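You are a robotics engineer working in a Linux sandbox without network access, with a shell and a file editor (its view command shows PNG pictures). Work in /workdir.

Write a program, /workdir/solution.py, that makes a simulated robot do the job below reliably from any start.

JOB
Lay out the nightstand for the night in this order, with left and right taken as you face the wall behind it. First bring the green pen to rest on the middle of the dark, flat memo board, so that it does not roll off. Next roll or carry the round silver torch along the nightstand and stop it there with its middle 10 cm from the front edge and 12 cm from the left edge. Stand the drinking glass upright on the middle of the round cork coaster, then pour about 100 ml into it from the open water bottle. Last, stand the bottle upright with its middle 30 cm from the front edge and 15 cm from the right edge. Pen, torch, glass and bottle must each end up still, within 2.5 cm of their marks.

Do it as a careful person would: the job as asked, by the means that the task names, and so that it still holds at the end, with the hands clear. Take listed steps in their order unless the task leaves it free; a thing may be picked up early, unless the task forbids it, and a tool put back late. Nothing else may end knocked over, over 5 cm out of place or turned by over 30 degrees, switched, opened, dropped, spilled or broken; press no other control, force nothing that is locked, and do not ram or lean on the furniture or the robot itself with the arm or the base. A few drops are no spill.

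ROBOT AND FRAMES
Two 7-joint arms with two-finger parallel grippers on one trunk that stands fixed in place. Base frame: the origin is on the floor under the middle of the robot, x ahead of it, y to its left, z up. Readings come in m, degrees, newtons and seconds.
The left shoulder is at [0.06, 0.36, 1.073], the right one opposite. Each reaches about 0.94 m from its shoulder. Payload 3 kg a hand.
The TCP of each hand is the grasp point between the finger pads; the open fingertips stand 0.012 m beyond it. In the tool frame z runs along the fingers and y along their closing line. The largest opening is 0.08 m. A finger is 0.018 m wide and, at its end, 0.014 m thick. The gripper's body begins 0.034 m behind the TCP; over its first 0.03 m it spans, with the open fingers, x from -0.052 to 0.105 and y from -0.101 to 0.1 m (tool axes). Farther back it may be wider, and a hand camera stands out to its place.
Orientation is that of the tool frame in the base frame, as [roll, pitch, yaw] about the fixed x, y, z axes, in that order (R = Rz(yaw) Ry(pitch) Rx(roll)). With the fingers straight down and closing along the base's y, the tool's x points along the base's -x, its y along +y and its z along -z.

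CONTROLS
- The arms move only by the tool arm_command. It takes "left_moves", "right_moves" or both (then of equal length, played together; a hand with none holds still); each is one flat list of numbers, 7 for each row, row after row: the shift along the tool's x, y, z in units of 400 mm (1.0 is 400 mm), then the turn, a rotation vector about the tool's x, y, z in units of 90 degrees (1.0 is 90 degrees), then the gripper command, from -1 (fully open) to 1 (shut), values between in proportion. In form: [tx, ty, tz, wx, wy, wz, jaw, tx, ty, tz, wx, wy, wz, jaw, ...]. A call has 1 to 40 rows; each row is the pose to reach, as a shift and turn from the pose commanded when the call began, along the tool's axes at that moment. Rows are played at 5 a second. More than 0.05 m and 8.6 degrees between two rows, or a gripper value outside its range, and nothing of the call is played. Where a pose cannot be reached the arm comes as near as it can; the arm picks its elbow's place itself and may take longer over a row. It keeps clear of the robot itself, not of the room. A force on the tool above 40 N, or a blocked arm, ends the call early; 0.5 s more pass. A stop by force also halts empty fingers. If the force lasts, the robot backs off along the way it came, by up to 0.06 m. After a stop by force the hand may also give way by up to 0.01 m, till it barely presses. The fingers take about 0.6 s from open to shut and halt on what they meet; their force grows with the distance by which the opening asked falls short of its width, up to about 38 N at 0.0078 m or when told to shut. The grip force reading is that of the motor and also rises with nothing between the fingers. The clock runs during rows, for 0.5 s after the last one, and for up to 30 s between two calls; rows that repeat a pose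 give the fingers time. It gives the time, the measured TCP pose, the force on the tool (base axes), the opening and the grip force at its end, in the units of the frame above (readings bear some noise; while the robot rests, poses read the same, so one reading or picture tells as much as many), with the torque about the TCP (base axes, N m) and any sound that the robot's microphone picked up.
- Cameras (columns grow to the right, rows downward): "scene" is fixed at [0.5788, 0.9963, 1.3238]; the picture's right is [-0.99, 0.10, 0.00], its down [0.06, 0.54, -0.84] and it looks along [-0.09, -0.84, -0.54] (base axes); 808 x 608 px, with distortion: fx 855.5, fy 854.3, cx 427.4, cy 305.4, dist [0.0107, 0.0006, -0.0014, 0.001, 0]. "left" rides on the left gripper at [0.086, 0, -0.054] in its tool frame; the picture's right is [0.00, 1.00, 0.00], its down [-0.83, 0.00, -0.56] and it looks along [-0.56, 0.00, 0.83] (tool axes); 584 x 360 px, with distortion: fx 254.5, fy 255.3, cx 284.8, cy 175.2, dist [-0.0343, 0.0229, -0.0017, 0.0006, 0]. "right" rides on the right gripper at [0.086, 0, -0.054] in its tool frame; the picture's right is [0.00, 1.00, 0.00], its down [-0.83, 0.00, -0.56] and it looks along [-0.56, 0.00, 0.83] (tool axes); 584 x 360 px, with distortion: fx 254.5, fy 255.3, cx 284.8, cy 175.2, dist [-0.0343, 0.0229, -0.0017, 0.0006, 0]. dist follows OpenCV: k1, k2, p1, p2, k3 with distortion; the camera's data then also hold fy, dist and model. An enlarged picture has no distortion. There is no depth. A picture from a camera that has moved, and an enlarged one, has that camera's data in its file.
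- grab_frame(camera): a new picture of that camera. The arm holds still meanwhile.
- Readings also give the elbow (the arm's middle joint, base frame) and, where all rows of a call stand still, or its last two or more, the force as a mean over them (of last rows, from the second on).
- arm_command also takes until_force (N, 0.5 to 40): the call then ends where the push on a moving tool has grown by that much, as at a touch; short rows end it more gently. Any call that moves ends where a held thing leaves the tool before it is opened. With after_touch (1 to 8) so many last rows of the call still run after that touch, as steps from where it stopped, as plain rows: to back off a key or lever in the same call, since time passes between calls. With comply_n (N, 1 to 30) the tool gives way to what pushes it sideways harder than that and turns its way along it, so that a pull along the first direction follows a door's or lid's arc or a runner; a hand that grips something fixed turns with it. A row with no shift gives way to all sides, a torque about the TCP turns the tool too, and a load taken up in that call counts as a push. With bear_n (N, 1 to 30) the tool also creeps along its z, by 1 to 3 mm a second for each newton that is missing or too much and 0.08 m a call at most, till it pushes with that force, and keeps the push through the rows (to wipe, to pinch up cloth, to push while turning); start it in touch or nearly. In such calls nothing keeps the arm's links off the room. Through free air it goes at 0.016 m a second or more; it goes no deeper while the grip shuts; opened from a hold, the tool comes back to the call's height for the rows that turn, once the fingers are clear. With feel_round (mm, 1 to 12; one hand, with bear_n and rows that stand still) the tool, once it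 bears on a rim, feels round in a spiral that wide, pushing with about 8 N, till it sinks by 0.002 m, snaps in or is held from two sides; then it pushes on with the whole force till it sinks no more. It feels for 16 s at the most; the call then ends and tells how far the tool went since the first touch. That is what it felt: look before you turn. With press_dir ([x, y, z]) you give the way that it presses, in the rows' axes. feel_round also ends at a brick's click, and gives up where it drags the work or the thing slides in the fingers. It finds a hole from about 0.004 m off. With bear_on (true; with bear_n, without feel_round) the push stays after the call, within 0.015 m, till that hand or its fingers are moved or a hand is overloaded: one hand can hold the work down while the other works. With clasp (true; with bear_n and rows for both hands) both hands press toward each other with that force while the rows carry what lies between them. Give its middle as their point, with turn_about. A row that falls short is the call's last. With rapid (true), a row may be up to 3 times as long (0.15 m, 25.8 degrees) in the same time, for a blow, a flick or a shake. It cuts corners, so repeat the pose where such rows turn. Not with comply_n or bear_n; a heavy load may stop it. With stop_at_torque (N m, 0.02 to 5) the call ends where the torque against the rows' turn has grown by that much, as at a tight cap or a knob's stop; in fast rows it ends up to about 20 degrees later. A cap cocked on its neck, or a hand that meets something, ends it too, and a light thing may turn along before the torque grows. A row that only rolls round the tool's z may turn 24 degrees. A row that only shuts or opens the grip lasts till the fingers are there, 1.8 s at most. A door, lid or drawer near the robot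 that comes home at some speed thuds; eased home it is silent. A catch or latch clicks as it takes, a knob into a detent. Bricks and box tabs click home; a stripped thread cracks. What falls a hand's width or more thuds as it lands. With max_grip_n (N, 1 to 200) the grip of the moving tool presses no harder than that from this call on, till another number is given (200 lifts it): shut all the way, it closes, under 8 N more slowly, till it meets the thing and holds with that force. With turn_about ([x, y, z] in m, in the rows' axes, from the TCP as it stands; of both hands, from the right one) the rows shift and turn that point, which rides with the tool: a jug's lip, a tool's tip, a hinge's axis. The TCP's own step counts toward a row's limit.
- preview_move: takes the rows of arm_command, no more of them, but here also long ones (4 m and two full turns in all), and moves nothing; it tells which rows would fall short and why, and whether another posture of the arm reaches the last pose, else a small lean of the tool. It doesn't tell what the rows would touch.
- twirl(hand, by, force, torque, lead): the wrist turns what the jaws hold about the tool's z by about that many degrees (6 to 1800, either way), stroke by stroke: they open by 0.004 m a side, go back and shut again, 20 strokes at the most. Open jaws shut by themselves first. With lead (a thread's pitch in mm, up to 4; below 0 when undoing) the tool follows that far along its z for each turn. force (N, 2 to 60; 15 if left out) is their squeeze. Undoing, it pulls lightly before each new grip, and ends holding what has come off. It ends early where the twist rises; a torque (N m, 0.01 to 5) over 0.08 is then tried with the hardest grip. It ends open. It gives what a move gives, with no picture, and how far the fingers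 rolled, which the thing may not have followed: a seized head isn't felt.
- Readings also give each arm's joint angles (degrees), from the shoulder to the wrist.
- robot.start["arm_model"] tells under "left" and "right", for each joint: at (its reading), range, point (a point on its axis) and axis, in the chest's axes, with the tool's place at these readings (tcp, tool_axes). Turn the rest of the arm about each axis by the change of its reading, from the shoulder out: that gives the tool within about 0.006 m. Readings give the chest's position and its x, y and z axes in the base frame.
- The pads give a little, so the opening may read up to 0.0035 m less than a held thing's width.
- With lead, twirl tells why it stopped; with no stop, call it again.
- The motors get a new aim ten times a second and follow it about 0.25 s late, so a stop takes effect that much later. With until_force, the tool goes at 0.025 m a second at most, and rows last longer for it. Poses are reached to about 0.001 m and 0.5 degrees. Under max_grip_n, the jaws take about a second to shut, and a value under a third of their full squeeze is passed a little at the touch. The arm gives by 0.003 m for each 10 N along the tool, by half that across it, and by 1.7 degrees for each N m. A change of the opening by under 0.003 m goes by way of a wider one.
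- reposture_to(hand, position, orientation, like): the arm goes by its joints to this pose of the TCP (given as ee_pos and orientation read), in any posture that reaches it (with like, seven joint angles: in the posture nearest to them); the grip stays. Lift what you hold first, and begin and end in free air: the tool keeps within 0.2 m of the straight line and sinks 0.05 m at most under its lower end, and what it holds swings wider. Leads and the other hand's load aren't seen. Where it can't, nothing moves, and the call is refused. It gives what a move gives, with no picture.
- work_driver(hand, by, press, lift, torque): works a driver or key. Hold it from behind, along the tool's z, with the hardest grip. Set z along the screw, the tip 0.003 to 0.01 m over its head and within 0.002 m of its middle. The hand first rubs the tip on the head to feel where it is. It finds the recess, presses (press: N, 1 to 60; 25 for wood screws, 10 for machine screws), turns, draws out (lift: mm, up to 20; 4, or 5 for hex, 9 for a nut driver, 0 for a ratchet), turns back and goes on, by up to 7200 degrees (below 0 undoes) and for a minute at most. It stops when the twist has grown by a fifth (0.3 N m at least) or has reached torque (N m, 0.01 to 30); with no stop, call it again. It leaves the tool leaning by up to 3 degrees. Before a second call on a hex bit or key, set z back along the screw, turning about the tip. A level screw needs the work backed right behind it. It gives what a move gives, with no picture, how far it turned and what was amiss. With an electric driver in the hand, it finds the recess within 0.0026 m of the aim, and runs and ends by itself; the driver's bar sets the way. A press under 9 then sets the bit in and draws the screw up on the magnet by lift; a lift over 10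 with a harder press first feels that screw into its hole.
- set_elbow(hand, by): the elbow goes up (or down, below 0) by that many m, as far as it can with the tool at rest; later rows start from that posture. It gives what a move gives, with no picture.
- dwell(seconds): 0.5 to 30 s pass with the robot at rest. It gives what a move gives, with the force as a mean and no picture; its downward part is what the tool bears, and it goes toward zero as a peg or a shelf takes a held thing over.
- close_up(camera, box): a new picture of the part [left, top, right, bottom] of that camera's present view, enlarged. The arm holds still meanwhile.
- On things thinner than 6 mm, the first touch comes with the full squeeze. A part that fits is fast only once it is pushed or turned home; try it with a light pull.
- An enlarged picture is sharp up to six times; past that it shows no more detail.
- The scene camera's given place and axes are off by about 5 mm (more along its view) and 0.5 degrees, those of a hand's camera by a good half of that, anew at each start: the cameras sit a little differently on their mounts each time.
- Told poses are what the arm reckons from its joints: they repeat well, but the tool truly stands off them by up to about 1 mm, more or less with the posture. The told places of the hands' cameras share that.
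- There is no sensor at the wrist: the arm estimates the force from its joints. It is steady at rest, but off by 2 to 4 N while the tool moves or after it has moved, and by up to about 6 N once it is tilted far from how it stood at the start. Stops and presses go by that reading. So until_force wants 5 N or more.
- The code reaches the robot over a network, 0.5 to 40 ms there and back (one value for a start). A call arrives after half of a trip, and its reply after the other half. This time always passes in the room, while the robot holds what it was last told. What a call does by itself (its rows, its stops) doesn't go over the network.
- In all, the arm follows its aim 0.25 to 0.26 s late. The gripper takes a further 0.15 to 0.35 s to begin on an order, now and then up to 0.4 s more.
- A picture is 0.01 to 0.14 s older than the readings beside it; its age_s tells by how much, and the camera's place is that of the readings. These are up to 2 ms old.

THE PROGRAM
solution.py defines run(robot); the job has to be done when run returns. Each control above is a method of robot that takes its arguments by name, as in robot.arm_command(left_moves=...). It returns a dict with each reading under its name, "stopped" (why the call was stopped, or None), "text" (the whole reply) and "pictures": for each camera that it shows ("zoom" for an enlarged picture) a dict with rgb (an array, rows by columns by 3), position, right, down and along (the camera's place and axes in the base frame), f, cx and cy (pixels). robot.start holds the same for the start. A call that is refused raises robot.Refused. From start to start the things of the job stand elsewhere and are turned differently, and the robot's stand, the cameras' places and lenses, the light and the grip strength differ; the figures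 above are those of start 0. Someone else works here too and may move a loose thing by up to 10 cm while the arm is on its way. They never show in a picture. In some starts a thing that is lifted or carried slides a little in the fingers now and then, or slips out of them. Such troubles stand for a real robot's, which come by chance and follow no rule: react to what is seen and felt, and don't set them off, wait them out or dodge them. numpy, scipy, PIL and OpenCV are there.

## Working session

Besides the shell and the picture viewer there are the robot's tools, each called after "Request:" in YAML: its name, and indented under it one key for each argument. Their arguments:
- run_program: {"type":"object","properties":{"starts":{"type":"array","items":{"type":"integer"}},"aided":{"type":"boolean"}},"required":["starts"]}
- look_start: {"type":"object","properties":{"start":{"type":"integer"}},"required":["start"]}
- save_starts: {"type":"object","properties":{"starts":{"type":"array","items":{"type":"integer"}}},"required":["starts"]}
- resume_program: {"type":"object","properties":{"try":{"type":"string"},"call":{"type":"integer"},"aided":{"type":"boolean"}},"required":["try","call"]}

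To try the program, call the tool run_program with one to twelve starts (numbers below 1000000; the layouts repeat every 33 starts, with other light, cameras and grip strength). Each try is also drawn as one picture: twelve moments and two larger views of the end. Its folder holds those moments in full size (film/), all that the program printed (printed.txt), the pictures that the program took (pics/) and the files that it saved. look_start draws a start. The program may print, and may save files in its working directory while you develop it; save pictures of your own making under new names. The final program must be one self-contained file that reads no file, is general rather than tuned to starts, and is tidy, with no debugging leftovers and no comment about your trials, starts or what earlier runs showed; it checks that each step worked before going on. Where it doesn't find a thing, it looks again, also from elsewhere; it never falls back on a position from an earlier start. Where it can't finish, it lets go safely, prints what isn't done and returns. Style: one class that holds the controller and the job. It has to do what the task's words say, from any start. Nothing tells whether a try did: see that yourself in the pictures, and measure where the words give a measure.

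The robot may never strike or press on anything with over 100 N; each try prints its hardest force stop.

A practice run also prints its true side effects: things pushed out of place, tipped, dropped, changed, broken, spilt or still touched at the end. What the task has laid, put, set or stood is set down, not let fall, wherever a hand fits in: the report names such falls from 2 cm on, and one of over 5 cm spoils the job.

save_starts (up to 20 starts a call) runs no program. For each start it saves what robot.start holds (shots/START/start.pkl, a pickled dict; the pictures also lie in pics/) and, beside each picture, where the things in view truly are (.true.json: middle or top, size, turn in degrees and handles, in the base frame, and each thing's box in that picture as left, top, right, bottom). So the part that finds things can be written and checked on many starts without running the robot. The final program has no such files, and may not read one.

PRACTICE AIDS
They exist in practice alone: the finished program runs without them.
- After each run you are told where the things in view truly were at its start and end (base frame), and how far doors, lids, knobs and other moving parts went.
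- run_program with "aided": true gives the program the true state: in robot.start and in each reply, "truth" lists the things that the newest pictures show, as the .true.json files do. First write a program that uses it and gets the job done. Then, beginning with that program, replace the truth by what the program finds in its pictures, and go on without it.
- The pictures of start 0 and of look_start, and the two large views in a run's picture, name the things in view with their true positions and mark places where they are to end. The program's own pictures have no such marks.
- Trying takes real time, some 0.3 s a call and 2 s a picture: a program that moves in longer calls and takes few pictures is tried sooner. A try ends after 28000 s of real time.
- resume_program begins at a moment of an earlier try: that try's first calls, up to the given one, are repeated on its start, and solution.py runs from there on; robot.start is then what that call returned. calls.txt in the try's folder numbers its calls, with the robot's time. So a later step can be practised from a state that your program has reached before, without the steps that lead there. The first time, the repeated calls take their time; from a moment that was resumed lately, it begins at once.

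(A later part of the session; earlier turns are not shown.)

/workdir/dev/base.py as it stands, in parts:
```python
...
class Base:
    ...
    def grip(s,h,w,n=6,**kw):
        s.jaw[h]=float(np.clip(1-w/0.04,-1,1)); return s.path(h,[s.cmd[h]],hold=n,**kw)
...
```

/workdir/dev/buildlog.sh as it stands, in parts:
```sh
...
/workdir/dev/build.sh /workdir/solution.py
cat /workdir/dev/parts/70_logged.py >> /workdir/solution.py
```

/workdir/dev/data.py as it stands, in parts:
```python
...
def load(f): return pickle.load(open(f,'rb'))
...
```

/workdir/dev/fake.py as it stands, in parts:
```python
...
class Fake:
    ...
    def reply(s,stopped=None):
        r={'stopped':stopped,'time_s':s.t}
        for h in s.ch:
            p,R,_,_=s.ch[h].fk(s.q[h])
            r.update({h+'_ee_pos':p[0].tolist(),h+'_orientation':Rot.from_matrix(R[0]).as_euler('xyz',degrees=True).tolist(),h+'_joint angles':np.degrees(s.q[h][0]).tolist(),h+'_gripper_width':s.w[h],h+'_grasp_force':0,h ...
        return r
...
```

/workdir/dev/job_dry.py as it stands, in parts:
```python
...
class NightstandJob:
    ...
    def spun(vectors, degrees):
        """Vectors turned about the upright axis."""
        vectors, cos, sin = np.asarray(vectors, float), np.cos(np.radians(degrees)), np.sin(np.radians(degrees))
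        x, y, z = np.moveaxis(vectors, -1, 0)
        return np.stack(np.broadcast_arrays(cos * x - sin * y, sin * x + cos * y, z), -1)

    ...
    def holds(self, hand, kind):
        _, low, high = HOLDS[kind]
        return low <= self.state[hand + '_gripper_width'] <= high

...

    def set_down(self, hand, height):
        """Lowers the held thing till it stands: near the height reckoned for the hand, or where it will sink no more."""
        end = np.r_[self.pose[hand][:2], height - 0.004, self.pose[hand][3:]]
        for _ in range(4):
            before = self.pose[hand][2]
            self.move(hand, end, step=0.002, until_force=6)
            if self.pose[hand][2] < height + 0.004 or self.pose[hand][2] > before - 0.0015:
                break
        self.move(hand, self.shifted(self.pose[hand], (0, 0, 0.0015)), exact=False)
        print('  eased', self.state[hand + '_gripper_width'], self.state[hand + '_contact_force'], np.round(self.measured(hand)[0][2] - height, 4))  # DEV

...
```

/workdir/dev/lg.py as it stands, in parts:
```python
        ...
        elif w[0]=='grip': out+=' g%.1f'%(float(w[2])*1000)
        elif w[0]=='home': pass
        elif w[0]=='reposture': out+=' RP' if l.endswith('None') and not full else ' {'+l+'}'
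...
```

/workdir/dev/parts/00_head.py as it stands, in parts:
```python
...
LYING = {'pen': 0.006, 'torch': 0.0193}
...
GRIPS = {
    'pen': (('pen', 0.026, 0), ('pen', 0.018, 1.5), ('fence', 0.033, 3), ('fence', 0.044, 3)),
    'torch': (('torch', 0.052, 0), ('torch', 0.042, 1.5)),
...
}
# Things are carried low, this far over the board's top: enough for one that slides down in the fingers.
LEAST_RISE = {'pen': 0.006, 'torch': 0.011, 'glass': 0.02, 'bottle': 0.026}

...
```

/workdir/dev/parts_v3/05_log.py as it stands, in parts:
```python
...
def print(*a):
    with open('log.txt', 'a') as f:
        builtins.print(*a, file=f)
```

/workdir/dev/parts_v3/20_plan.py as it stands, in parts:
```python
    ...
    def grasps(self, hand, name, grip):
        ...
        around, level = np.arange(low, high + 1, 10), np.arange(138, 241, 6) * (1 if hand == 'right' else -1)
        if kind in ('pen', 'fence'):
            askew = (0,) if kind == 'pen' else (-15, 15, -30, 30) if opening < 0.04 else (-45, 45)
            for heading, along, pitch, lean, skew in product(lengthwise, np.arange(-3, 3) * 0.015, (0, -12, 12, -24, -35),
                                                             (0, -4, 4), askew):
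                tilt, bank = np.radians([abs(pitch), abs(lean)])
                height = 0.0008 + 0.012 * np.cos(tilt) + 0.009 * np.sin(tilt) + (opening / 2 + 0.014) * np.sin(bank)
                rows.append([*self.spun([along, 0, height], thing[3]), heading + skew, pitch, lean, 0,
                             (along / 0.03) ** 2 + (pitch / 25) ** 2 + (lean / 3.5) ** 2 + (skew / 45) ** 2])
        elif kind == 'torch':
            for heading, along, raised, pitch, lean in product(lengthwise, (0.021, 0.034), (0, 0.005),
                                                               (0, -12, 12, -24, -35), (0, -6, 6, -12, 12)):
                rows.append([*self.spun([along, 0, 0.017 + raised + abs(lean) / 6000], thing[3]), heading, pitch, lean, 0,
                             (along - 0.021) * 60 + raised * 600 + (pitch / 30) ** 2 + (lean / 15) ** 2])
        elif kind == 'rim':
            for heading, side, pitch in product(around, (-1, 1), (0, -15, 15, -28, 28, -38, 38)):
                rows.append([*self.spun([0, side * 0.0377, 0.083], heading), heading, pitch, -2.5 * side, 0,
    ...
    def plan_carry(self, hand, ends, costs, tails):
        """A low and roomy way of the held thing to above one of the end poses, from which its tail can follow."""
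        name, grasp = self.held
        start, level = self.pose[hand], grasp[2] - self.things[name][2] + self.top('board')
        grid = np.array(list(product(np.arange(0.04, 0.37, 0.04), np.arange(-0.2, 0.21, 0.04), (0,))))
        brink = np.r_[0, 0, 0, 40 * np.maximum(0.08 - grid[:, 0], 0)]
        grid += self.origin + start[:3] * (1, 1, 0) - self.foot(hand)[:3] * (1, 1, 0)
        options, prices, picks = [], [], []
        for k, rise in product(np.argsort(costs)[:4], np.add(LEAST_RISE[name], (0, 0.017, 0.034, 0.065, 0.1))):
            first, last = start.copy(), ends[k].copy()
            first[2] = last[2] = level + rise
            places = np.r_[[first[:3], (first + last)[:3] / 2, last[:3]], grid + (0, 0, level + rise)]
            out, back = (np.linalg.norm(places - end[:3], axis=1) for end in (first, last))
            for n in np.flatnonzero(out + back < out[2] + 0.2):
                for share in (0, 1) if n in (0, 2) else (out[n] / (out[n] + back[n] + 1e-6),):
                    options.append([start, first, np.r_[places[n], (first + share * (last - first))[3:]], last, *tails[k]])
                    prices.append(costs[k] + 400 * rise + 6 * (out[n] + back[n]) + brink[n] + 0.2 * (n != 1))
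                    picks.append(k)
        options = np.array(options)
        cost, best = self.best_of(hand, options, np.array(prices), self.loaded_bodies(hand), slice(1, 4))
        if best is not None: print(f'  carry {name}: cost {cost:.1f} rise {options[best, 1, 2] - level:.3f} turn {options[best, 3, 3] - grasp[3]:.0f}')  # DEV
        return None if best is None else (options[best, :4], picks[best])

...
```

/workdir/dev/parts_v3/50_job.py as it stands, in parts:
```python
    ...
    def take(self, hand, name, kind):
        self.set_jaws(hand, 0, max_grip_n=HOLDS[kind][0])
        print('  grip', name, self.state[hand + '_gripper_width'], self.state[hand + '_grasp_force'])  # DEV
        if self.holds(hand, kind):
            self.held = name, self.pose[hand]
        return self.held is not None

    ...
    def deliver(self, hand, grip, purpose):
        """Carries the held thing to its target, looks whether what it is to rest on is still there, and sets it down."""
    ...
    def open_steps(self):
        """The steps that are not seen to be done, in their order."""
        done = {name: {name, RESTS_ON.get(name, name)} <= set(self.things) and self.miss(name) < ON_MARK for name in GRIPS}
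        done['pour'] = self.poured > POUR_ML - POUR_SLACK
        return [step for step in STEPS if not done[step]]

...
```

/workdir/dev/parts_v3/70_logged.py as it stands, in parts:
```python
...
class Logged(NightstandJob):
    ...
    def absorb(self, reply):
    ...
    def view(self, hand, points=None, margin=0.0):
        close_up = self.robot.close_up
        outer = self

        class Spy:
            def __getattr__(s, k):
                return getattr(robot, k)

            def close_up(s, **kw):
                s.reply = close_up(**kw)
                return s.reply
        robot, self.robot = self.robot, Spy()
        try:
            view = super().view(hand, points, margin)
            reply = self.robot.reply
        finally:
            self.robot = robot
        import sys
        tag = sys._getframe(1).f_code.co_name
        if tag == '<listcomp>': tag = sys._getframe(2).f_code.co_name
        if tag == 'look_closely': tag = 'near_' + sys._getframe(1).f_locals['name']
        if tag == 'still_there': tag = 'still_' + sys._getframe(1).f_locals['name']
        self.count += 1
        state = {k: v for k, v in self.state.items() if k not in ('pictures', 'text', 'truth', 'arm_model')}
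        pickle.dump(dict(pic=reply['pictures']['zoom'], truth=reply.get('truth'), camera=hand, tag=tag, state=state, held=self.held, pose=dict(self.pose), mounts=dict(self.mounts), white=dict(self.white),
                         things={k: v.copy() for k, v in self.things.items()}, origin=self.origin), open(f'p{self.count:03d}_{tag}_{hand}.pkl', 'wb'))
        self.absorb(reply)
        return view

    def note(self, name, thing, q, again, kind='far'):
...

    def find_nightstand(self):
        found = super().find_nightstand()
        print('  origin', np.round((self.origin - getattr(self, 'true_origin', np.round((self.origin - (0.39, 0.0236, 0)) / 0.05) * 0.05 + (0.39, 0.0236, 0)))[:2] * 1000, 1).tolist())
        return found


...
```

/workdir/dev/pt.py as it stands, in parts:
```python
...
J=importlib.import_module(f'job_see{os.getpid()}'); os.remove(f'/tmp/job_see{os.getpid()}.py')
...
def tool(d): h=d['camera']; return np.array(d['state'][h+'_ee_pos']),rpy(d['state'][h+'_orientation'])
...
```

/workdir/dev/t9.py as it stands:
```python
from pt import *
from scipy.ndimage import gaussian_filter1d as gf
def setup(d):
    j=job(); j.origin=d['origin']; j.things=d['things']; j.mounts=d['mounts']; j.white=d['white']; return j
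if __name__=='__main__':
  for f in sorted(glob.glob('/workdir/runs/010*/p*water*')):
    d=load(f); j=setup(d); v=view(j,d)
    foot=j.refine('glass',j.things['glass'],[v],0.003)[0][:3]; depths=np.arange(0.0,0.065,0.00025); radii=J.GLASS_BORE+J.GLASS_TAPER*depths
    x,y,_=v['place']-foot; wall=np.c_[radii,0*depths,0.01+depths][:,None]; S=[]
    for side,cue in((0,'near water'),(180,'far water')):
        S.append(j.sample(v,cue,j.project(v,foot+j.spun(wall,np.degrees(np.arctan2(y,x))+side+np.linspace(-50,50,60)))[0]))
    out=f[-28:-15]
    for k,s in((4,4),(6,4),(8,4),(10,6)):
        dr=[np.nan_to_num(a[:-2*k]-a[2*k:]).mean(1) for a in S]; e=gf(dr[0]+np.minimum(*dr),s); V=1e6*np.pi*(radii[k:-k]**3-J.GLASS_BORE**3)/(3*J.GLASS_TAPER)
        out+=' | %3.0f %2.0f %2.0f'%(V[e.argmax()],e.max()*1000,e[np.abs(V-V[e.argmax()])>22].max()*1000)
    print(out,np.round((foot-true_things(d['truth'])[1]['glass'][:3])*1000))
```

```bash
cd /workdir/dev; python3 lg.py 017_start225 | cut -c1-900; python3 lg.py 017 | grep -o " w[0-9].*" | cut -c1-130;  python3 lg.py 017 | grep -o "{MOVED[^}]*}\|^##.*\|STOP<[^>]*>" | tr '\n' ' '
```

```text
## 017_start225
 cal0.61 cal0.6 {origin [-1.4, 0.6]}
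t=6 pen R4 N(pen 1,3,0 q84) R3 s86 s82 s79(1,9,0 #10) g8.3 c5 ih[-43,0,13] {MOVED board [0.008, -0.076, 0.0, 1.0] tilt 0} N(boa -2,63,0 q37* #11) c5 T e3/7.9
t=54 pen L/pen-drag5 N(pen 0,-1,0 q85) L/pen-drag4 s84 s77 s66 {MOVED pen [-0.025, 0.002, 0.0, -18.0] tilt 54}
t=86 pen R5 N(pen 1,1,0 q88) R3 s87 s82 s87 g9.4 c9 ih[-16,1,7] N(boa 0,-3,0 q57) T e1/9.4
t=130 torch R2 N(tor -1,-3,0 q87) R1 s90 s89 s72 g29.2 c7 T e1/28.8
t=168 glass R3 N(gla 0,-1,0 q100) R1 s100 s94 s94 g4.3 c10 ih[17,-34,34] N(coa -1,0,0 q62) e-1/4.3
t=204 pour Lneck/bottle-aside9 N(bot -2,1,0 q93) Lneck/bottle-aside7 s91 s71 s37 g31.0 c12 T T e19/23.4
t=239 pour Rbody8 N(bot 1,0,0 q98) Rbody6 s98 s32 s46 g54.0 c13 P[162,50]g10e17v20 ih[-7,-1,9] N(gla 1,8,0 q63 #50) w22/46/5@71.0 w40/45/8@75.0 w67/46/12@79.0 w100/45/8@82.0 w99/62/13 c12 T e0/54.0
t=337 END {Done; the glass holds about 99 ml.} {END t 337 cpu 78}
 w23/52/9@71.0 w40/55/10@75.0 w70/52/10@79.0 w105/52/6@81.7 w105/60/5 c12 T e0/54.0 RP [pen 0,0,-1 q52 #38]
 w26/53/7@71.0 w43/47/5@75.0 w79/48/9@79.0 w103/38/8@80.9 w100/47/11 c12 T e1/55.4
 w23/39/9@71.0 w41/42/7@75.0 w75/39/13@79.0 w98/35/13@81.3 w98/49/10 c12 T e1/55.5 [pen 2,1,-3 q50 #47]
 w23/48/7@71.0 w44/51/9@75.0 w81/53/2@79.0 w100/50/4@80.8 w100/54/6 c12 T e2/55.1 [coa -1,0,0 q47 #50]
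 w26/46/10@71.0 w44/53/6@75.0 w76/47/9@79.0 w99/51/5@81.2 w98/63/14 c12 T e3/55.4
 w24/40/3@71.0 w41/36/8@75.0 w73/35/9@79.0 w100/36/6@81.5 w100/50/7 c12 T e5/55.3 [pen 1,1,-1 q51 #38]
 w23/46/9@71.0 w42/49/7@75.0 w72/46/11@79.0 w103/47/8@81.6 w104/63/6 c12 T e2/54.5 RP [coa -2,2,0 q49 #50] [pen 1,2,-5 q43 #50]
 w22/46/5@71.0 w40/45/8@75.0 w67/46/12@79.0 w100/45/8@82.0 w99/62/13 c12 T e0/54.0
 w23/51/8@71.0 w41/55/7@75.0 w71/47/9@79.0 w96/51/5@81.6 w97/50/3@82.0 w96/58/5 c12 T e2/54.0 [pen 2,3,-2 q47 #39]
 w24/54/11@71.0 w44/60/9@75.0 w78/55/12@79.0 w99/59/2@81.0 w99/74/3 c12 T e2/55.5 [pen 0,0,-1 q52 #43]
 w26/48/4@71.0 w42/46/6@75.0 w74/45/10@79.0 w103/42/6@81.4 w100/56/6 c12 T e2/55.7 [pen 0,1,-3 q53 #38]
## 017_start208 ## 017_start214 ## 017_start215 {MOVED torch [0.021, 0.052, 0.0, 1.0] tilt 0} ## 017_start216 ## 017_start217 {MOVED glass [0.049, 0.015, 0.0, 0.0] tilt 0} ## 017_start218 ## 017_start220 STOP<left row 9 (left hand): the held thing left the tool [ 0.0267  0.0493 -0.    ] [0.1, 0.6, 1.2]> ## 017_start225 {MOVED board [0.008, -0.076, 0.0, 1.0] tilt 0} {MOVED pen [-0.025, 0.002, 0.0, -18.0] tilt 54} ## 017_start227 ## 017_start228 {MOVED glass [0.058, -0.014, 0.0, 0.0] tilt 0} ## 017_start230 
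```

```bash
cd /workdir/dev; sed -n 8,32p ../runs/017_start225/log.txt | cut -c1-200; sed -n 1,30p ../runs/017_start225/calls.txt | cut -c1-150 | tail -14; cat > t26.py <<'E'
from t16 import *
run=sys.argv[1]; ims=[]
for n in map(int,sys.argv[2:]):
    d=load(glob.glob(f'/workdir/runs/{run}*/p{n:03d}_*')[0]); ims.append(cv2.resize((255*(d['pic']['rgb']/255.)**0.7).astype(np.uint8),(520,320)))
    print(n,d['tag'],{t['name']:(t.get('centre'),t.get('tilt'),t['foot_top_z']) for t in d['truth'] or [] if t['name'] in('pen','memo board')})
if len(ims)%2: ims.append(ims[0]*0)
cv2.imwrite('m1.png',np.vstack([np.hstack(ims[k:k+2]) for k in range(0,len(ims),2)])[...,::-1])
E
python3 t26.py 017_start225 10 11 12 13
```

```text
  see far bottle T -2 2 0 q 98 new pic 6
  see far glass T -2 2 0 q 95 new pic 6
t=6 open: ['pen', 'torch', 'glass', 'pour', 'bottle']
  plan pen: ('right', ('pen', 0.026), 'mark') cost 4.4 pose [-0.0, -0.045, 0.013, 89.967, 0.0, 0.0, 0.0]
  see near pen T 1 3 0 q 84 again pic 7
  plan pen: ('right', ('pen', 0.026), 'mark') cost 2.9 pose [0.0, -0.045, 0.013, 90.438, 0.0, 0.0, 0.0]
  see still pen T 1 1 0 q 86 again pic 8
  see still pen T 1 5 1 q 82 again pic 9
  see still pen T 1 9 0 q 79 again pic 10
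  grip pen 0.0083 27.0
  carry pen: cost 4.9 rise 0.006 turn 15
  inhand pen [-43.0, 0.0, 13.0] tilt 4
  MOVED board [0.008, -0.076, 0.0, 1.0] tilt 0
  see near board T -2 63 0 q 37 new pic 11
  carry pen: cost 4.7 rise 0.006 turn 0
  stop right stopped in row 9 (right hand): TOUCH [-0.0003  0.001   0.0059] [0.7, -0.1, -1.3]
  eased 0.0079 [0.5, 0.7, -1.6] 0.003
  home right [6.0, -5.0, 2.0, 136.0, 26.0, 53.0, -18.0]
  see far board T 0 -0 -0 q 73 new pic 13
  see far coaster T -1 1 0 q 84 again pic 13
  see far pen T -2 -0 -0 q 96 again pic 13
  see far torch T -1 1 1 q 87 again pic 13
  see far bottle T -2 2 0 q 99 again pic 13
  see far glass T -1 2 0 q 95 again pic 13
t=54 open: ['pen', 'torch', 'glass', 'pour', 'bottle']
17 26.0 s arm_command
18 26.0 s close_up
19 27.9 s arm_command
20 27.9 s close_up
21 29.9 s arm_command
22 31.4 s arm_command
23 37.1 s arm_command
24 37.2 s close_up
25 43.4 s arm_command
26 45.8 s arm_command
27 46.5 s arm_command
28 47.8 s arm_command
29 50.2 s arm_command
30 53.7 s arm_command
10 still_pen {'pen': ([0.556, 0.186, 0.555], 0, [0.55, 0.56]), 'memo board': ([0.59, -0.15, 0.554], 0, [0.55, 0.557])}
11 near_board {'pen': ([0.589, -0.152, 0.563], 4, [0.553, 0.573]), 'memo board': ([0.598, -0.226, 0.554], 0, [0.55, 0.557])}
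12 survey {'pen': ([0.554, 0.186, 0.555], 0, [0.55, 0.56]), 'memo board': ([0.597, -0.224, 0.554], 0, [0.55, 0.557])}
13 survey {'pen': ([0.554, 0.186, 0.555], 0, [0.55, 0.56]), 'memo board': ([0.597, -0.224, 0.554], 0, [0.55, 0.557])}
```

View /workdir/dev/m1.png

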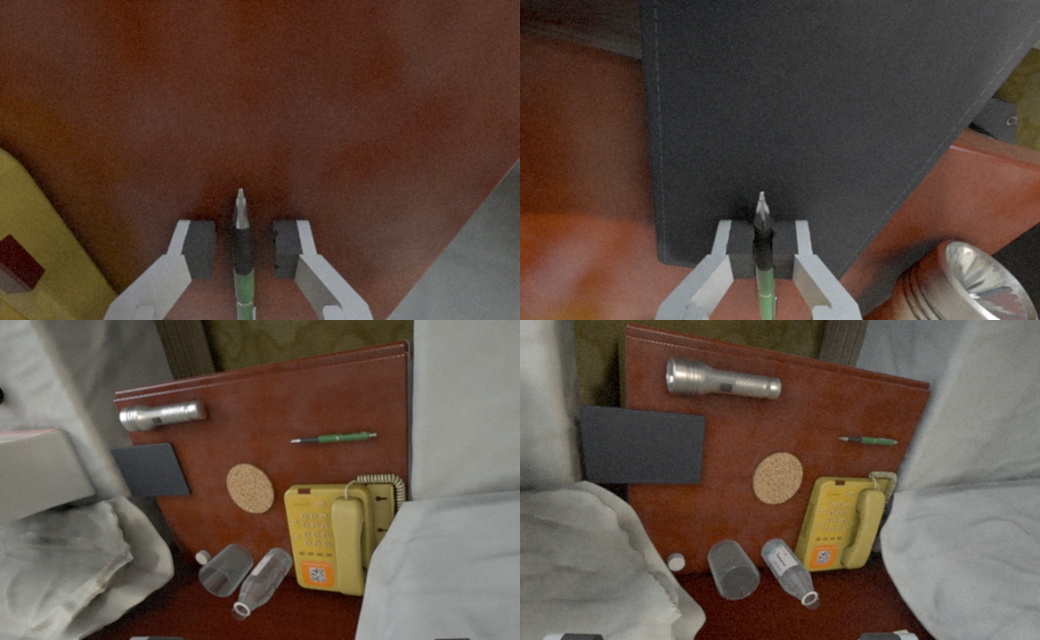

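```bash
cd /workdir/dev; grep -h "inhand pen" ../runs/01[01267]_*/log.txt | tr -d '[],' | awk '{print int($3),"z"int($5),"t"$7}' | sort -n | tr '\n' ';'; echo; grep -h "inhand glass" ../runs/01[01267]_*/log.txt | awk '{print $NF}' | sort -n | uniq -c | tr '\n' ';'; echo;  grep -h "inhand bottle" ../runs/01[01267]_*/log.txt | awk '{print $NF}' | sort -n | uniq -c | head -8| tr '\n' ';'; echo; python3 lg.py 017_start220 | cut -c1-420; grep -h "grip pen" ../runs/01[01267]_*/log.txt | awk '{print $3*1000}' | sort -n | tr '\n' ' '
```

```text
-45 z9 t2;-44 z10 t56;-43 z10 t2;-43 z13 t4;-30 z5 t40;-26 z15 t5;-16 z7 t36;-15 z8 t56;-14 z9 t1;-13 z12 t4;-12 z12 t1;-3 z8 t1;-2 z10 t3;-1 z7 t3;-1 z8 t3;-1 z8 t8;-1 z9 t1;0 z10 t2;0 z7 t1;0 z8 t1;0 z8 t180;0 z9 t12;1 z10 t8;1 z7 t1;1 z9 t1;2 z10 t0;2 z10 t4;2 z9 t4;5 z10 t46;12 z14 t3;14 z8 t2;15 z8 t139;15 z8 t20;27 z16 t58;28 z16 t44;29 z7 t1;29 z9 t4;30 z7 t2;40 z18 t1;
      4 0;     22 1;      4 2;      1 3;      2 4;
     45 0;     26 1;      1 2;      1 3;      8 65;      9 66;      1 67;     11 69;
## 017_start220
 cal0.58 cal0.61 {origin [-1.6, 1.4]}
t=6 pen L6 N(pen 2,-1,0 q95) L4 s94 s76 s68 g11.0 c8 ih[-30,-2,5] N(boa 1,1,0 q74) T e0/9.2 RP [pen 1,2,-5 q42 #13]
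t=53 torch L2 N(tor 1,-2,1 q98) L1 s95 s78 s68 g29.0 c6 T e2/29.0 [pen 1,2,-5 q43 #19]
t=88 glass R2 N(gla 0,1,0 q91) R0 s90 s84 s82 g5.0 c9 ih[9,35,38] N(coa -1,-1,0 q76) T e2/5.0 [coa -3,1,0 q49 #26] [pen 0,2,-6 q39 #26]
t=122 pour Lneck/bottle-aside8 N(bot 2,0,0 q99) Lneck/bottle-aside6 s99 s95 s90 g31.8 c11 STOP<left row 9 (left hand): the held thing left the tool [ 0.0267  0.0493 -0.    ] [0.1, 0.6, 1.2]> [coa -2,2,0 q49 #32] [pen 1,2,-5 q46 #32]
t=151 pour Lneck/bottle-aside12 N(bot 1,1,0 q94) Lneck/bottle-aside10 s95 s91 s90 g31.8 c11 T e1/31.8 [coa -2,2,0 q48 #38] [pen 1,2,-5 q43 #38]
t=185 pour Rbody4 N(bot 0,-2,0 q98) Rbody2 s98 s26 s30 g55.5 c13 P[174,58]g10e27v20 ih[-8,-1,9] N(gla 3,-2,0 q51) w23/46/9@71.0 w42/49/7@75.0 w72/46/11@79.0 w103/47/8@81.6 w104/63/6 c12 T e2/54.5 RP [coa -2,2,0 q49 #50] [pen 1,2,-5 q43 #50]
t=282 END {Done; the glass holds about 104 ml.} {END t 282 cpu 65}
0 0 8 8.1 8.3 8.3 8.3 8.5 8.5 8.6 8.6 8.7 8.7 8.7 8.8 8.8 8.8 8.8 8.8 8.8 8.8 8.8 8.8 8.8 8.8 8.9 8.9 8.9 9 9 9 9 9 9 9.1 9.1 9.1 9.2 9.3 9.4 10.8 10.9 11 11 11.5 
```

```bash
cd /workdir/dev; cat > t27.py <<'E'
from t9 import *
R=[]
for f in sorted(glob.glob('/workdir/runs/01[01267]_*/p*near_board*')):
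    d=load(f); t=[t for t in d['truth'] if t['name']=='pen']
    if not t or not d['held']: continue
    t=t[0]; p,turn=tool(d); g=d['held'][1]; pen=d['things']['pen']; al=J.NightstandJob.spun(g[:3]-pen[:3],-pen[3])[0]
    R.append((round(al*1000),round(g[4]),round((t['foot_top_z'][1]-t['foot_top_z'][0])*1000),round((t['foot_top_z'][0]-(p[2]-g[2]+pen[2]))*1000)))
print('along, pitch, z-extent, foot below plan'); print(sorted(R))
E
python3 t27.py
```

```text
along, pitch, z-extent, foot below plan
[(-45, -12, 11, 0), (-45, 0, 11, -1), (-45, 0, 15, -4), (-45, 0, 17, -4), (-45, 0, 20, -10), (-30, -12, 16, -4), (-30, -12, 16, -3), (-30, 0, 10, 0), (-30, 0, 12, 0), (-30, 12, 13, -1), (-15, -12, 13, -1), (-15, 0, 10, 0), (-15, 0, 11, 0), (-15, 0, 16, -3), (-15, 0, 16, -2), (-15, 0, 17, -3), (-15, 12, 11, 0), (0, -12, 11, -1), (0, -12, 11, 0), (0, 0, 10, -1), (0, 0, 10, 0), (0, 0, 10, 0), (0, 0, 11, -1), (0, 0, 11, -1), (0, 0, 11, -1), (0, 0, 11, 0), (0, 0, 11, 0), (0, 0, 11, 0), (0, 0, 12, -2), (0, 0, 12, -1), (0, 0, 12, -1), (0, 0, 12, -1), (0, 12, 11, 0), (0, 12, 12, -1), (0, 12, 15, -3), (15, 0, 14, -2), (15, 12, 12, -1), (30, 0, 12, -1), (30, 0, 20, -2)]
```

```bash
cd /workdir/dev; python3 - <<'E'
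def sub(p,a,b):
    s=open(p).read(); assert s.count(a)==1,(p,a,s.count(a)); open(p,'w').write(s.replace(a,b))
H='parts/00_head.py'; P='parts/20_plan.py'; L='parts/70_logged.py'
sub(H,"""# Things are carried low, this far over the board's top: enough for one that slides down in the fingers.
LEAST_RISE = {'pen': 0.006, 'torch': 0.011, 'glass': 0.02, 'bottle': 0.026}""","""# Things are carried low, this far over the board's top: enough for one that slides down in the fingers. A lying one
# may droop as well, and goes higher by a share of the distance from its middle to the grip.
LEAST_RISE = {'pen': 0.011, 'torch': 0.009, 'glass': 0.02, 'bottle': 0.026}
DROOP = 0.25""")
sub(P,"""        options, prices, picks = [], [], []
        for k, rise in product(np.argsort(costs)[:4], np.add(LEAST_RISE[name], (0, 0.017, 0.034, 0.065, 0.1))):""","""        least = LEAST_RISE[name] + DROOP * (name in LYING) * np.linalg.norm(grasp[:2] - self.things[name][:2])
        options, prices, picks = [], [], []
        for k, rise in product(np.argsort(costs)[:4], np.add(least, (0, 0.014, 0.028, 0.06, 0.1))):""")
sub(P,"(along / 0.03) ** 2 + (pitch / 25)","(along / 0.024) ** 2 + (pitch / 25)")
sub(L,"    def find_nightstand(self):","""    def set_down(self, hand, height):
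        name, grasp = self.held
        self.view(hand)
        t = [t for t in self.last_truth or [] if t['name'] == {'glass': 'tumbler', 'bottle': 'water bottle'}.get(name, name)]
        if t: print('  low', name, round(1000 * (t[0]['foot_top_z'][0] - (self.pose[hand][2] - grasp[2] + self.things[name][2]))))
        super().set_down(hand, height)

    def find_nightstand(self):""")
sub(L,"        self.absorb(reply)\n","        self.absorb(reply)\n        self.last_truth = reply.get('truth')\n")
E
bash dry.sh $(seq 0 32) | sed 's/| tor.*>/>/' | cut -c1-120 | awk '{printf "%s;  ", $0} NR%2==0{print ""}'; bash buildlog.sh
```

```text
 0 | pen R 0.2 h90 p0 c7 > [] sim 159 cpu 8;   1 | pen L 0.8 h-90 p0 c6 > [] sim 156 cpu 8;  
 2 | pen L drag 4.9 h45 p0 | pen L 1.9 h-90 p0 c7 > [] sim 181 cpu 13;   3 | pen L n 6.1 h-90 p0 c8 > [] sim 166 cpu 12;  
 4 | pen L 1.1 h-90 p0 c8 > [] sim 182 cpu 15;   5 | pen L 0.8 h-90 p0 c6 > [] sim 186 cpu 8;  
 6 | pen L 1.8 h-90 p0 c8 > [] sim 159 cpu 10;   7 | pen L 1.0 h-90 p-12 c7 > [] sim 166 cpu 6;  
 8 | pen L 0.0 h-90 p0 c6 > [] sim 162 cpu 7;   9 | pen L 1.4 h-90 p0 c9 > [] sim 185 cpu 11;  
10 | pen R 2.3 h90 p12 c10 > [] sim 166 cpu 9;  11 | pen R 2.6 h90 p0 c10^18 > [] sim 189 cpu 9;  
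12 | pen R 0.2 h90 p0 c7 > [] sim 161 cpu 9;  13 | pen L 0.4 h-90 p12 c6 > [] sim 194 cpu 7;  
14 | pen L 0.0 h-90 p0 c7 > [] sim 182 cpu 14;  15 | pen R 1.8 h90 p0 c6 > [] sim 152 cpu 7;  
16 | pen R 0.2 h90 p0 c7 > [] sim 187 cpu 10;  17 | pen L 0.5 h-90 p0 c8 > [] sim 183 cpu 5;  
18 | pen L n 9.7 h-90 p0 c19^39 > [] sim 184 cpu 18;  19 | pen L 2.1 h-90 p-12 c11 > [] sim 189 cpu 6;  
20 | pen L 0.2 h-90 p0 c7 > [] sim 172 cpu 6;  21 | pen L n 6.9 h-90 p-12 c9 > [] sim 184 cpu 17;  
22 | pen L 5.1 h-90 p0 c13^18 > [] sim 181 cpu 14;  23 | pen R n 3.9 h90 p0 c19^39 > [] sim 166 cpu 10;  
24 | pen R n 11.7 h90 p12 c14^18 > [] sim 162 cpu 12;  25 | pen L 0.0 h-90 p0 c6 > [] sim 199 cpu 10;  
26 | pen L drag 6.9 h-135 p-12 | pen L 3.3 h-90 p0 c10 > [] sim 182 cpu 10;  27 | pen L drag 4.0 h60 p0 | pen R 0.8 h90 p0 c8 > [] sim 206 cpu 15;  
28 | pen L 0.4 h-90 p0 c6 > [] sim 188 cpu 6;  29 | pen R 4.8 h-90 p-12 c11^18 > [] sim 160 cpu 7;  
30 | pen R 1.0 h90 p12 c8 > [] sim 163 cpu 10;  31 | pen L drag 11.7 h-120 p-12 | pen L 2.1 h-90 p0 c10 > [] sim 185 cpu 10;  
32 | pen R n 8.2 h90 p-24 c10 > [] sim 181 cpu 16;  
```

```bash
cd /workdir/dev; python3 - <<'E'
def sub(p,a,b):
    s=open(p).read(); assert s.count(a)==1,(p,a,s.count(a)); open(p,'w').write(s.replace(a,b))
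sub('parts/00_head.py',"('fence', 0.033, 3), ('fence', 0.044, 3)","('fence', 0.033, 6), ('fence', 0.044, 6)")
sub('parts/50_job.py',"""                if self.holds(hand, kind):
                    self.deliver(hand, plan.grip, plan.purpose)
""","""                if self.holds(hand, kind):
                    self.deliver(hand, plan.grip, 'back' if plan.pours and 'pour' in self.open_steps() else plan.purpose)
""")
sub('lg.py',"        elif w[0]=='home': pass","        elif w[0]=='low': out+=' low'+w[2]\n        elif w[0]=='home': pass")
E
bash dry.sh 2 27 26 31 24 18 | sed 's/| tor.*>/>/' | cut -c1-120; bash buildlog.sh
```

```text
 2 | pen L 5.8 h-90 p-12 c11^22 > [] sim 164 cpu 8
18 | pen L n 9.7 h-90 p0 c19^39 > [] sim 184 cpu 18
24 | pen R n 11.7 h90 p12 c14^18 > [] sim 162 cpu 15
26 | pen L drag 9.9 h-135 p-12 | pen L 3.3 h-90 p0 c10 > [] sim 182 cpu 13
27 | pen R 4.1 h90 p0 c11^22 > [] sim 191 cpu 13
31 | pen L drag 14.7 h-120 p-12 | pen L 2.1 h-90 p0 c10 > [] sim 185 cpu 12
```

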